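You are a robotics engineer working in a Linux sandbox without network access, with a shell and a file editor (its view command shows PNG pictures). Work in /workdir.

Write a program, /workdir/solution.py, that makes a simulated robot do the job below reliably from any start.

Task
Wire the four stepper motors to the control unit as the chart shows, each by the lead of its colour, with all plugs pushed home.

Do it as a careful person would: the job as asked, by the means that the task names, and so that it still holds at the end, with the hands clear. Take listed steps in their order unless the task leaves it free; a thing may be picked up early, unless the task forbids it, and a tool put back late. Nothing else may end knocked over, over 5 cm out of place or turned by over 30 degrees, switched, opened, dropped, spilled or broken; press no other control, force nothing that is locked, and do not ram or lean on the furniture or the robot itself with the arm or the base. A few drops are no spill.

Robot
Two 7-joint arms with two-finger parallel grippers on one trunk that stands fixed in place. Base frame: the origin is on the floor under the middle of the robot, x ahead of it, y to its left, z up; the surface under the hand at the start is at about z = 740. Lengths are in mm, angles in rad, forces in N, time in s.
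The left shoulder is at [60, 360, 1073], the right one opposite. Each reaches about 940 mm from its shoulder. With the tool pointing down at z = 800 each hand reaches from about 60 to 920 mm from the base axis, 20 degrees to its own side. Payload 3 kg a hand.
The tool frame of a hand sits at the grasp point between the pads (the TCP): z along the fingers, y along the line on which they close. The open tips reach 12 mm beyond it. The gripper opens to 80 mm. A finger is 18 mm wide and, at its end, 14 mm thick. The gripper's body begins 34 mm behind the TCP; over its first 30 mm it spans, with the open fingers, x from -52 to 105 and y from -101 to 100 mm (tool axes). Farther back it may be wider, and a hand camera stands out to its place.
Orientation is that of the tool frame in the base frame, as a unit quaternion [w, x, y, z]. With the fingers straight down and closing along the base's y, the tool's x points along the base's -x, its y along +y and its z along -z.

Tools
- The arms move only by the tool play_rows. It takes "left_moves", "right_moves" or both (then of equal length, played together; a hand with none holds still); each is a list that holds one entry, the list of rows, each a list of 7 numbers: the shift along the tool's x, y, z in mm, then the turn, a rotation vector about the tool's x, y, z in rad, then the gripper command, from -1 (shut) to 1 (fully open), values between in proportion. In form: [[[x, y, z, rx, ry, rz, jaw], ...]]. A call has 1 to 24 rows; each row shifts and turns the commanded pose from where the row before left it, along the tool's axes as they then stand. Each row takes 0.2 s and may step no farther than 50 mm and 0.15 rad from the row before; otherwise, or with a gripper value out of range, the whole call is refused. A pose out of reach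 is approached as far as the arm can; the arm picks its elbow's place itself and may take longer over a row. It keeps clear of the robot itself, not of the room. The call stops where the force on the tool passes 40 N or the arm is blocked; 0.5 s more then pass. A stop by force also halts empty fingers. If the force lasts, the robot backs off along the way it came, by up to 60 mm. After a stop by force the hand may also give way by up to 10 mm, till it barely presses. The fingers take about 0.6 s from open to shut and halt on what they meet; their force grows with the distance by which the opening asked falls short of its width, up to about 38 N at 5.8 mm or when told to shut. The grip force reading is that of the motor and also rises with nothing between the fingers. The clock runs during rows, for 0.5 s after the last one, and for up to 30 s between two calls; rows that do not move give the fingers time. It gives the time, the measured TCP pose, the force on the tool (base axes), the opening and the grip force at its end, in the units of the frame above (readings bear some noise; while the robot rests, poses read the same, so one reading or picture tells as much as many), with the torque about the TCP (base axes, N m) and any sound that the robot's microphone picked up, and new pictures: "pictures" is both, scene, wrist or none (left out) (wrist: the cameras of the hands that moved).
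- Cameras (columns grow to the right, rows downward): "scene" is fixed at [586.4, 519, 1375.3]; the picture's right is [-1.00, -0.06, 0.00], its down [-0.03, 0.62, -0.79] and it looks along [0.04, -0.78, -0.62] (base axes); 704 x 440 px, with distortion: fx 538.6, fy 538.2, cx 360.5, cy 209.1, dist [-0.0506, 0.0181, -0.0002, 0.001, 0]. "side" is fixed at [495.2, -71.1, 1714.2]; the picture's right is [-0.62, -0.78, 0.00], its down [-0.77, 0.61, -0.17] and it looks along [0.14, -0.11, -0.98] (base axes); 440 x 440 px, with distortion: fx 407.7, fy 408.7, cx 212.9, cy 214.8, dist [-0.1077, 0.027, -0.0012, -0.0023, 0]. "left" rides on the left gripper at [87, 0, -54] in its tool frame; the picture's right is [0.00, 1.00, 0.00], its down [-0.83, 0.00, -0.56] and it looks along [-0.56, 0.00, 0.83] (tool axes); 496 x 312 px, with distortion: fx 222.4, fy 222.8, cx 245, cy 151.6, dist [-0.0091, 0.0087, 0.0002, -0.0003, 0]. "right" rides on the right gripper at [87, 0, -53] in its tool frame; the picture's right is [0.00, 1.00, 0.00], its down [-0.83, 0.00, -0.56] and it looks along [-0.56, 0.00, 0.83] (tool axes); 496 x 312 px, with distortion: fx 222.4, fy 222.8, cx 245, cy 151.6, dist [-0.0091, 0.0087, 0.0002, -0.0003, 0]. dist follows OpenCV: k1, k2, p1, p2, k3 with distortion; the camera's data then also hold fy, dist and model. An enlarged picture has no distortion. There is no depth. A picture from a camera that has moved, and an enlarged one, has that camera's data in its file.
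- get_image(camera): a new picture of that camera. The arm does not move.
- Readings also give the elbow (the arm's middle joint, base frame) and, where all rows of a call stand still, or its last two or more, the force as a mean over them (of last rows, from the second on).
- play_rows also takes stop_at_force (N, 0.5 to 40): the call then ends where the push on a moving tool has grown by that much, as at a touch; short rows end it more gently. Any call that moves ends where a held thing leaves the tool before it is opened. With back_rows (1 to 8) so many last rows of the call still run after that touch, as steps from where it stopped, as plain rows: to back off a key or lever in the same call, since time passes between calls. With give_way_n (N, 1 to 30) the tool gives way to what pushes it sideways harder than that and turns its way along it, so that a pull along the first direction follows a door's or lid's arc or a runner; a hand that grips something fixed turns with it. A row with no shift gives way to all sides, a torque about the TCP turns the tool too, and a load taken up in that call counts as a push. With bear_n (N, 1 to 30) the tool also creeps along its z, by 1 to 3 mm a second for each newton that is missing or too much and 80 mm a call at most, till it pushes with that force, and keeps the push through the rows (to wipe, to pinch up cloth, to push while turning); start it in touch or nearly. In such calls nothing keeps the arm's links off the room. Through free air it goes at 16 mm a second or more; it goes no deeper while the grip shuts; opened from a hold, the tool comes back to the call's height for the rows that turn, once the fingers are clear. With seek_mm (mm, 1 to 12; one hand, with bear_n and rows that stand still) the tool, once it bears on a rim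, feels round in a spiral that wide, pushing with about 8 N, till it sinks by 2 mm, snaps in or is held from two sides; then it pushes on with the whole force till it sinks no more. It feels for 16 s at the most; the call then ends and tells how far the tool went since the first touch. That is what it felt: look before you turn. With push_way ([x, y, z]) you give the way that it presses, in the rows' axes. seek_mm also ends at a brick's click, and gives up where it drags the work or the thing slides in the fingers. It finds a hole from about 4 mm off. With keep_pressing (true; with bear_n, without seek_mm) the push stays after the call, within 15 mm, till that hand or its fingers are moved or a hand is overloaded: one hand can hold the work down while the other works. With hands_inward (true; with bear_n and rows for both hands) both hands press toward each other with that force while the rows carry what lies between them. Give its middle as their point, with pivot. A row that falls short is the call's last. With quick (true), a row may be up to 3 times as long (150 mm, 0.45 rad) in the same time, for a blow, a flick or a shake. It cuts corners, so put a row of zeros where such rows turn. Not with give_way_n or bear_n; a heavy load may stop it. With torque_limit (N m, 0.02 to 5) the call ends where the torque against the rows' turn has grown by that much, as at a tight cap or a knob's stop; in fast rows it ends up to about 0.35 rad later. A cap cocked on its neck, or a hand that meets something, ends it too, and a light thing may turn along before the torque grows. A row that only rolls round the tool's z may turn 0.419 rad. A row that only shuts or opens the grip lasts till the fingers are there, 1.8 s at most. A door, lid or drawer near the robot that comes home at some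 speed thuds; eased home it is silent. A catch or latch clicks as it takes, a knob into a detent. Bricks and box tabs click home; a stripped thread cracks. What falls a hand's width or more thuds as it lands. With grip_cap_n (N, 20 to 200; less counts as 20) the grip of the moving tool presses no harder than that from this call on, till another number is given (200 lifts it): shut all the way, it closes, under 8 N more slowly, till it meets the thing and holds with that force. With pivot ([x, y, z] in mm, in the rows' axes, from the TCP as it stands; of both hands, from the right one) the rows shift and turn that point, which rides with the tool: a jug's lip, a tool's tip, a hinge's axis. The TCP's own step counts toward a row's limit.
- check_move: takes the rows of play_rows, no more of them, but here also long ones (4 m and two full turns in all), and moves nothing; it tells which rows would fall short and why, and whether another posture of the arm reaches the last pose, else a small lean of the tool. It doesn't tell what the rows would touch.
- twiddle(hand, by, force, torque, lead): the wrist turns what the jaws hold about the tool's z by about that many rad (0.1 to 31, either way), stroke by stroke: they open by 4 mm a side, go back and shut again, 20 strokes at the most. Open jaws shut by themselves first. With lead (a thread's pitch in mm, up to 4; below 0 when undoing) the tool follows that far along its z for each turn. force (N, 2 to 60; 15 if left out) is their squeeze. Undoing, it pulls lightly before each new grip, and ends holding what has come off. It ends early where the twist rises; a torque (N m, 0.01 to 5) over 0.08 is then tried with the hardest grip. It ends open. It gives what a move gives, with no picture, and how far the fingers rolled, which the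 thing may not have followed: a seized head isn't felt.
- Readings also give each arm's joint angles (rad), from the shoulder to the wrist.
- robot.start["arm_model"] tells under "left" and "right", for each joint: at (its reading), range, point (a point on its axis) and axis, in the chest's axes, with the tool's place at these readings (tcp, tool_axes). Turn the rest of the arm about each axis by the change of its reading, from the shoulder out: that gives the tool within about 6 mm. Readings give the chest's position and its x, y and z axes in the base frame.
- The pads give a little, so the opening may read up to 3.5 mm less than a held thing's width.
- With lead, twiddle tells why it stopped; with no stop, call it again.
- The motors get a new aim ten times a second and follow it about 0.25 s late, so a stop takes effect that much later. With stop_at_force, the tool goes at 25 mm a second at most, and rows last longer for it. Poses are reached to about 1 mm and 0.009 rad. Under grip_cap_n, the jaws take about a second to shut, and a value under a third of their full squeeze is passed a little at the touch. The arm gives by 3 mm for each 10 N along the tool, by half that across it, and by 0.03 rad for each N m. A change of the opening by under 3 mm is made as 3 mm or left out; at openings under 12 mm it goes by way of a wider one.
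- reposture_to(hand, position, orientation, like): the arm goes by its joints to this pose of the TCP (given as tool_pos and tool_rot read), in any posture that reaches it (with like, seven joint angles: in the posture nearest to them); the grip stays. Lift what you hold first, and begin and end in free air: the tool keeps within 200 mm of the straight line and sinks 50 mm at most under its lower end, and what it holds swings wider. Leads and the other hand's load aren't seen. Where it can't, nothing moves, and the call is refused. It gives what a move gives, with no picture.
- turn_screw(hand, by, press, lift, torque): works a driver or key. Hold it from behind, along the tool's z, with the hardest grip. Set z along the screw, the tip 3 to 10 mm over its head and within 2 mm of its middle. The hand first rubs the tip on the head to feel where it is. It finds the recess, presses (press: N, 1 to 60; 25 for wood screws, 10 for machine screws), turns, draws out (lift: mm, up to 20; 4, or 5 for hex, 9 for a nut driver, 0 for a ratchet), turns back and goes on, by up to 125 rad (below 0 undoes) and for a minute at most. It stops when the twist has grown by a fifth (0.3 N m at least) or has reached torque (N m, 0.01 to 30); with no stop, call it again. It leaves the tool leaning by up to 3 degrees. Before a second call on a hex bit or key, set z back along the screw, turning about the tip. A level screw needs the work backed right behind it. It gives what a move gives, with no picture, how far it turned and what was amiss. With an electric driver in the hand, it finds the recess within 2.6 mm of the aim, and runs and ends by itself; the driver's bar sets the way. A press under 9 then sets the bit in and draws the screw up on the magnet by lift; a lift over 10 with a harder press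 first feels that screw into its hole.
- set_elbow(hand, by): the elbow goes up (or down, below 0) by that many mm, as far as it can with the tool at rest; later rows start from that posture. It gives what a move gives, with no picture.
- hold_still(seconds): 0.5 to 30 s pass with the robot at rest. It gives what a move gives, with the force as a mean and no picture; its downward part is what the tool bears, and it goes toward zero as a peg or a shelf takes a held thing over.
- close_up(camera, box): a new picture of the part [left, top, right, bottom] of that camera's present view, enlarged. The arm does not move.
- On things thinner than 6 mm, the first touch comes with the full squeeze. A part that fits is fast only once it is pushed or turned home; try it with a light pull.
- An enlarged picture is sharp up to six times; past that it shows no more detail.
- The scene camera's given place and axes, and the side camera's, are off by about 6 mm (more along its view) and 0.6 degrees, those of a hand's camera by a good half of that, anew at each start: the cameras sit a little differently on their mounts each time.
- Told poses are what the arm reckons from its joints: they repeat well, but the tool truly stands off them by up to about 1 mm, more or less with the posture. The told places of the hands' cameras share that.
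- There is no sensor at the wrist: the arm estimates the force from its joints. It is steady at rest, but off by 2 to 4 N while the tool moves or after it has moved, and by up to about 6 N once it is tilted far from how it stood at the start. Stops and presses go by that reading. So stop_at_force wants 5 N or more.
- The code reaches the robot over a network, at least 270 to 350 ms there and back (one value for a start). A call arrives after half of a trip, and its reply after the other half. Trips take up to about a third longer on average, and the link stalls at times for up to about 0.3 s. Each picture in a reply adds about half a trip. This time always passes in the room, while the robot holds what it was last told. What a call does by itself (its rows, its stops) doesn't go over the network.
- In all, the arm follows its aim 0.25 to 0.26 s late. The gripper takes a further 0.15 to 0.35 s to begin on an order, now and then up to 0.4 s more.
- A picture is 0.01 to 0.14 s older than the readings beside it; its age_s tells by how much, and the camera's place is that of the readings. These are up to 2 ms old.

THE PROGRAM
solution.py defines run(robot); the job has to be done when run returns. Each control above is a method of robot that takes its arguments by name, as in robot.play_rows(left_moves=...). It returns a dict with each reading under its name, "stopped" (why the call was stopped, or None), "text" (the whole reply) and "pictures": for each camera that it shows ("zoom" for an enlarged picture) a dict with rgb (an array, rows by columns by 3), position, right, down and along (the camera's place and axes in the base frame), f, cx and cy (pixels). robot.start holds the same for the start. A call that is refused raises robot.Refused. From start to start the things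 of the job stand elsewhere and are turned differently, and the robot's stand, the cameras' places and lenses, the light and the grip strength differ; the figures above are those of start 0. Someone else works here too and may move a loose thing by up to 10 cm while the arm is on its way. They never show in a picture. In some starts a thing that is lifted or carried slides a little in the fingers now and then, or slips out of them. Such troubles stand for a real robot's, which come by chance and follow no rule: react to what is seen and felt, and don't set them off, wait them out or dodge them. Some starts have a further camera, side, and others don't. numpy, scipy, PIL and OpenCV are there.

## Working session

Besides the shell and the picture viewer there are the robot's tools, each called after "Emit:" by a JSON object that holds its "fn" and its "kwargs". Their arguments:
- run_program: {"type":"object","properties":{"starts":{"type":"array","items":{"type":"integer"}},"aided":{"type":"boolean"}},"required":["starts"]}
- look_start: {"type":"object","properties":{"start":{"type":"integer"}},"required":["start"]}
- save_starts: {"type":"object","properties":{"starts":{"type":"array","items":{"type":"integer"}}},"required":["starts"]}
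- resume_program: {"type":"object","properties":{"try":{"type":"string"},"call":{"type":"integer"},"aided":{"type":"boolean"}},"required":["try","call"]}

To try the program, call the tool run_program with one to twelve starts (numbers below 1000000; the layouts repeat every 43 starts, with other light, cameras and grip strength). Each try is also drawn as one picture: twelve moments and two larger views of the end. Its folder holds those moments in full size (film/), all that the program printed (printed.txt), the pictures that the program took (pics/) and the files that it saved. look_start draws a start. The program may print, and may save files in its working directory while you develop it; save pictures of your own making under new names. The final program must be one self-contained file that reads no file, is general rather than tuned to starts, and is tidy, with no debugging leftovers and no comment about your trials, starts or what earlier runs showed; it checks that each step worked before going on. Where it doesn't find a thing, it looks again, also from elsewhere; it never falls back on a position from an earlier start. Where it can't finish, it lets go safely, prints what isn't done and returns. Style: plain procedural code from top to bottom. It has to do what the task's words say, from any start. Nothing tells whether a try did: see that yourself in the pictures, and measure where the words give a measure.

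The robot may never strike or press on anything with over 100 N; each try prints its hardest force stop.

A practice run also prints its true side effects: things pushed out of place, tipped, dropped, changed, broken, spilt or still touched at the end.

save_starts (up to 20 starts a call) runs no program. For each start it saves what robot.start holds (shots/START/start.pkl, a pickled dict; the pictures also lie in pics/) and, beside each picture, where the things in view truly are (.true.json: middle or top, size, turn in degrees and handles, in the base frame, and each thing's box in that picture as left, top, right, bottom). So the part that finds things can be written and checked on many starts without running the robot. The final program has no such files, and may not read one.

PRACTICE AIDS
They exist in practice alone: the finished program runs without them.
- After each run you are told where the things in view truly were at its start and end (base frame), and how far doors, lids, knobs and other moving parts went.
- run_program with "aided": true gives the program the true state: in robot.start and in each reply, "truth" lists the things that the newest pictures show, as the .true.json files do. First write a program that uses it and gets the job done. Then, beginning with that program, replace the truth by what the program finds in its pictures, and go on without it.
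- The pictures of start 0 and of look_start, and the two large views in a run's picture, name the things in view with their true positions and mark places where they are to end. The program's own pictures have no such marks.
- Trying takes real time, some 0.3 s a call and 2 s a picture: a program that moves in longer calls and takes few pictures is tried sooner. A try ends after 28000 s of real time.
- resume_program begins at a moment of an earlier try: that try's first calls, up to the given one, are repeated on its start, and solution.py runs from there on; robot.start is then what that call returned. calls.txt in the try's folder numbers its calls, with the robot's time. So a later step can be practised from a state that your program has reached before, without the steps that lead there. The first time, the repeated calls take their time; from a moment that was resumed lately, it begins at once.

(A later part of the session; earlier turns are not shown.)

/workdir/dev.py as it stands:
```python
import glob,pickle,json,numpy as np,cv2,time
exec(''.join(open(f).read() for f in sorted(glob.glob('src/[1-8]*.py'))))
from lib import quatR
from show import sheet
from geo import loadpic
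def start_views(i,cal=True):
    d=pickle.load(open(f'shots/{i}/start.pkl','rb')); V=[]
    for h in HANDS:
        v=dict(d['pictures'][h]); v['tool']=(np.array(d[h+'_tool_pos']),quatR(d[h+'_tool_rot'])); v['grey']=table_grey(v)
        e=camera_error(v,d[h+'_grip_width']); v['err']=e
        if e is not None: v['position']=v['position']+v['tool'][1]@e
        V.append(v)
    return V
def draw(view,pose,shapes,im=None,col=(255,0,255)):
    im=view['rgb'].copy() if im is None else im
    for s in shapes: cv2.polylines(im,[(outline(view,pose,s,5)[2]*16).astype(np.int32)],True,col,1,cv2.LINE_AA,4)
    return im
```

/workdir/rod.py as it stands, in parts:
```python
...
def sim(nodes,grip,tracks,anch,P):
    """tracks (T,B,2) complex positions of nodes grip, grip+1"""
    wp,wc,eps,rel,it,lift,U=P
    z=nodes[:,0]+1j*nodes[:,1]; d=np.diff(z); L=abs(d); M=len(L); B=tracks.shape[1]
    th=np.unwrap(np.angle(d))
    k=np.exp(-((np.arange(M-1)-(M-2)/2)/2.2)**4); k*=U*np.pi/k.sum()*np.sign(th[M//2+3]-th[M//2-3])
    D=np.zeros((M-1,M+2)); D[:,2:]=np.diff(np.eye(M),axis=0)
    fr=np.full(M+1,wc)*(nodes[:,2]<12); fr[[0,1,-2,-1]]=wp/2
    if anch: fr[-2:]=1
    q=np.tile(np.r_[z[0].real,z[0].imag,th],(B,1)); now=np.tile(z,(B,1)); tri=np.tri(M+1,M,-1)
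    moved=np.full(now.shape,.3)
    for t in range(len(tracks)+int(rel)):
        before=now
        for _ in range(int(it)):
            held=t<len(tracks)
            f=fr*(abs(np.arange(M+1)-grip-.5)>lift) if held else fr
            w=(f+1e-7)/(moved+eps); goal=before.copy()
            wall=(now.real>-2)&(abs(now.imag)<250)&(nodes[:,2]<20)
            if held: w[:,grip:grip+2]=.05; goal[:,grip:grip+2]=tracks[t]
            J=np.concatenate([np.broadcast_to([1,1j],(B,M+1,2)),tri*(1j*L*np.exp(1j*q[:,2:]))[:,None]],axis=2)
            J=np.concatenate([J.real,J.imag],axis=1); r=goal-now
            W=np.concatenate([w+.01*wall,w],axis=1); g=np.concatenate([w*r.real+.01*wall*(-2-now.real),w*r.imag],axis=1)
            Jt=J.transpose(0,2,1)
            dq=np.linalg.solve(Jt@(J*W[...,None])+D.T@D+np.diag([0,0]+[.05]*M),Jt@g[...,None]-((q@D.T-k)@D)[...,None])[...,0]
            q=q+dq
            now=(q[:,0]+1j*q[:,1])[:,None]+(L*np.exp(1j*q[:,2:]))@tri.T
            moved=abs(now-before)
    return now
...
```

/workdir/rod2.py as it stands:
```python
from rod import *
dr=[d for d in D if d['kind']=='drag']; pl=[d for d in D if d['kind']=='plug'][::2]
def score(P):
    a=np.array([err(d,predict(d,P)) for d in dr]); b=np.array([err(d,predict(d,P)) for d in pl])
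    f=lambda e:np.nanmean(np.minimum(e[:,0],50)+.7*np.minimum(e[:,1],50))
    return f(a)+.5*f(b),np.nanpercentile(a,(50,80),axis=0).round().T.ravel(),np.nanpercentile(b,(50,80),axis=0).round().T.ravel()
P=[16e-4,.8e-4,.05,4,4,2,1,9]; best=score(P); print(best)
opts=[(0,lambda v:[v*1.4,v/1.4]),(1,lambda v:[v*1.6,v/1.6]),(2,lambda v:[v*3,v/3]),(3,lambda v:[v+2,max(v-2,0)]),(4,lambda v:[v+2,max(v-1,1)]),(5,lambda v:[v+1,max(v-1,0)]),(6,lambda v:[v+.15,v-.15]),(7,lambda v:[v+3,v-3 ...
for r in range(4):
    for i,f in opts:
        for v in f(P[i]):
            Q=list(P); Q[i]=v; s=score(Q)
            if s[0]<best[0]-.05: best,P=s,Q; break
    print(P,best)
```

View /workdir/tmp/a.png

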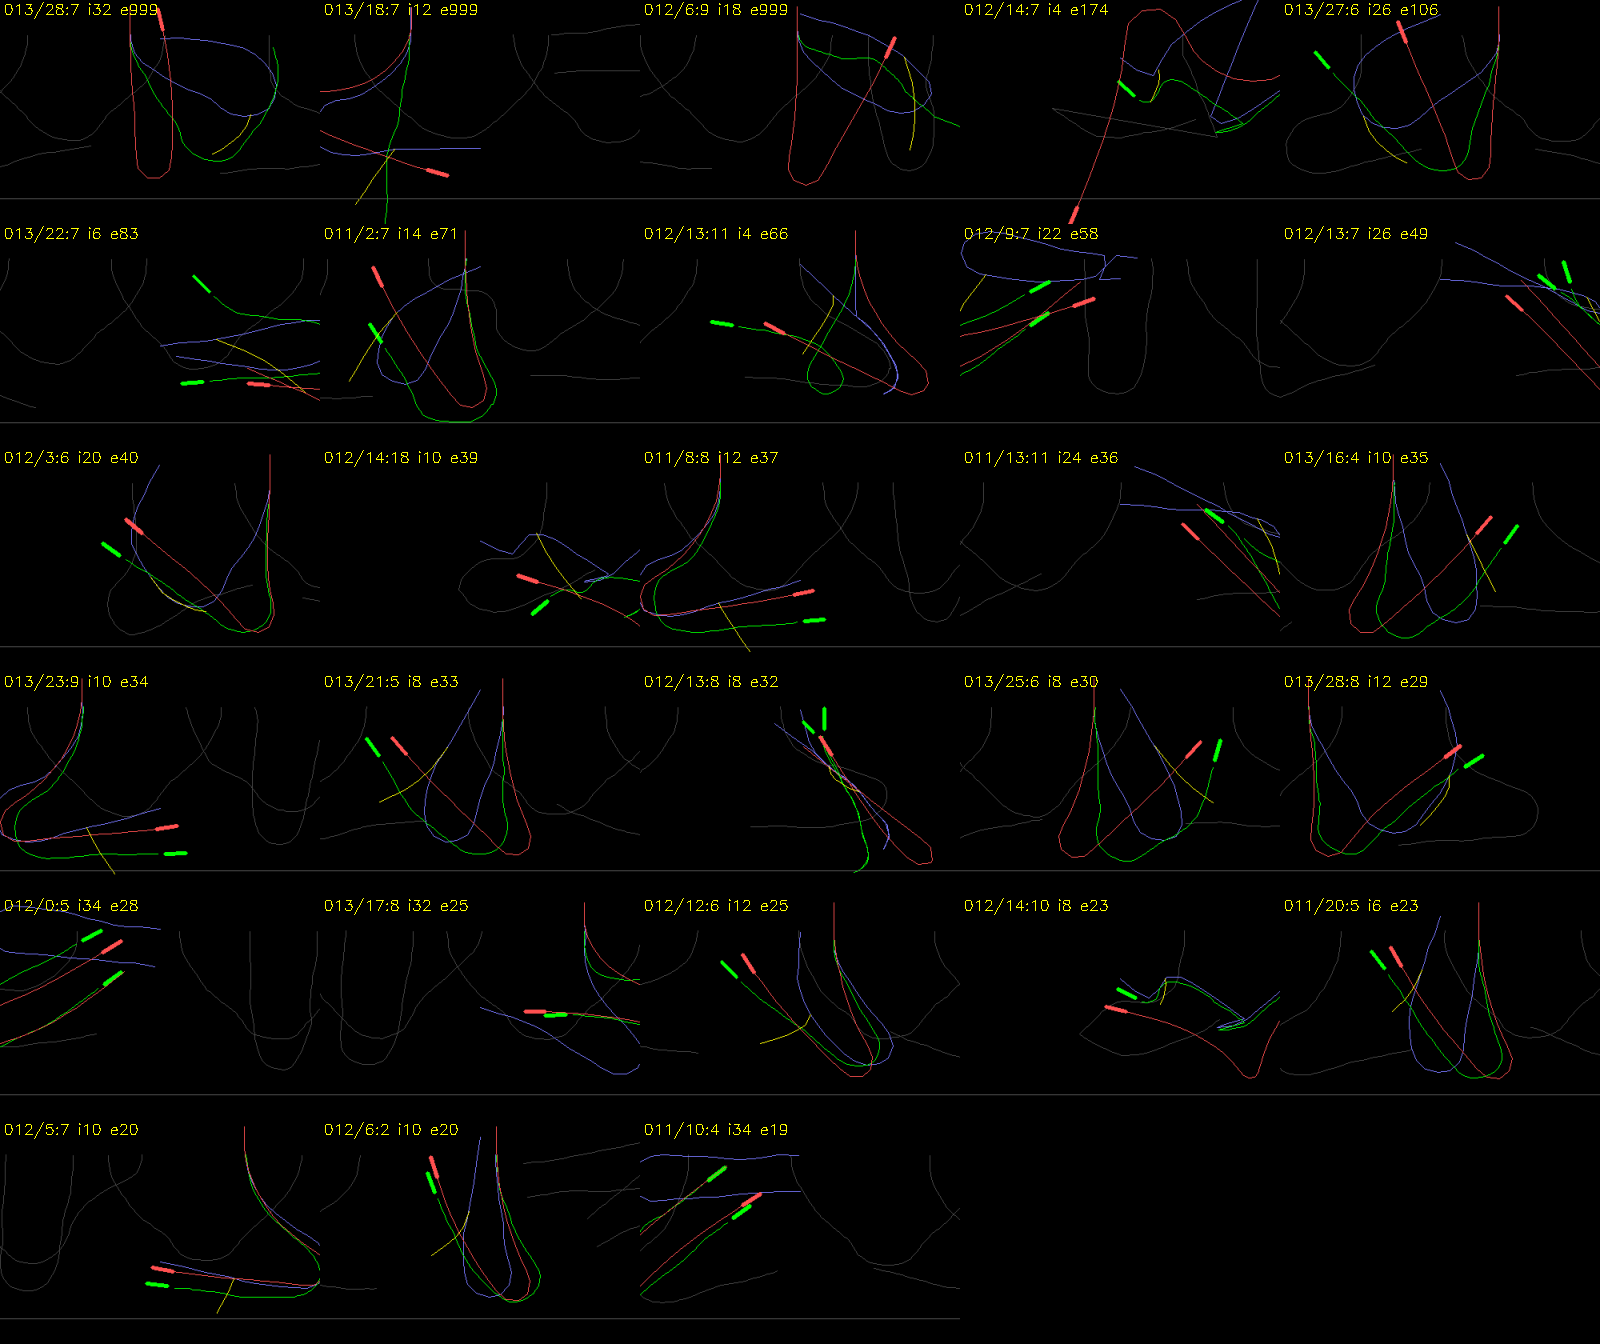

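```bash
cd /workdir && sed -i 's/wp,wc,eps,rel,it,lift,U=P/wp,wc,eps,rel,it,lift,U,_,wid,pw,damp,keep,hz=P/; s#/2.2)\*\*4)#/wid)**pw)#; s/k=np.exp(-((np.arange(M-1)-(M-2)\/2)/k=np.exp(-(abs(np.arange(M-1)-(M-2)\/2)/; s/\[.05\]\*M/[damp]*M/; s/P\[:7\]/P/; s/nodes\[:,2\]<12/nodes[:,2]<hz/' rod.py && sed -i 's/^    D=np.zeros((M-1,M+2))/    k=(1-keep)*k+keep*np.diff(th); D=np.zeros((M-1,M+2))/' rod.py && sed -i 's/^P=.*; best/P=[0.00224, 8e-05, 0.03, 4, 6, 3, 1, 9,2.2,4,.05,0,12]; best/; s/(7,lambda v:\[v+3,v-3\])/(7,lambda v:[v+3,v-3]),(8,lambda v:[v*1.3,v\/1.3]),(10,lambda v:[v*4,v\/4]),(11,lambda v:[v+.2,max(v-.2,0)]),(12,lambda v:[v+10,v-5])/' rod2.py && time OMP_NUM_THREADS=1 python3 rod2.py
```

```text
(np.float64(35.327790727938705), array([14., 32.,  6., 18.]), array([ 8., 15.,  7., 14.]))
[0.00224, 8e-05, 0.01, 4, 6, 3, 1, 9, 2.8600000000000003, 4, 0.05, 0, 12] (np.float64(34.61152593318446), array([13., 31.,  8., 15.]), array([ 8., 13.,  7., 13.]))
[0.00224, 8e-05, 0.0033333333333333335, 4, 6, 4, 1, 6, 2.8600000000000003, 4, 0.05, 0, 12] (np.float64(34.432555784359835), array([13., 32.,  8., 17.]), array([ 9., 13.,  8., 14.]))
[0.00224, 8e-05, 0.0033333333333333335, 4, 6, 5, 1, 6, 2.8600000000000003, 4, 0.05, 0, 12] (np.float64(34.174292148526575), array([13., 29.,  9., 17.]), array([ 9., 13.,  8., 14.]))
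[0.00224, 8e-05, 0.0033333333333333335, 4, 6, 5, 1, 6, 2.8600000000000003, 4, 0.05, 0, 12] (np.float64(34.174292148526575), array([13., 29.,  9., 17.]), array([ 9., 13.,  8., 14.]))
real	1m31.620s
user	1m31.481s
sys	0m0.024s
```

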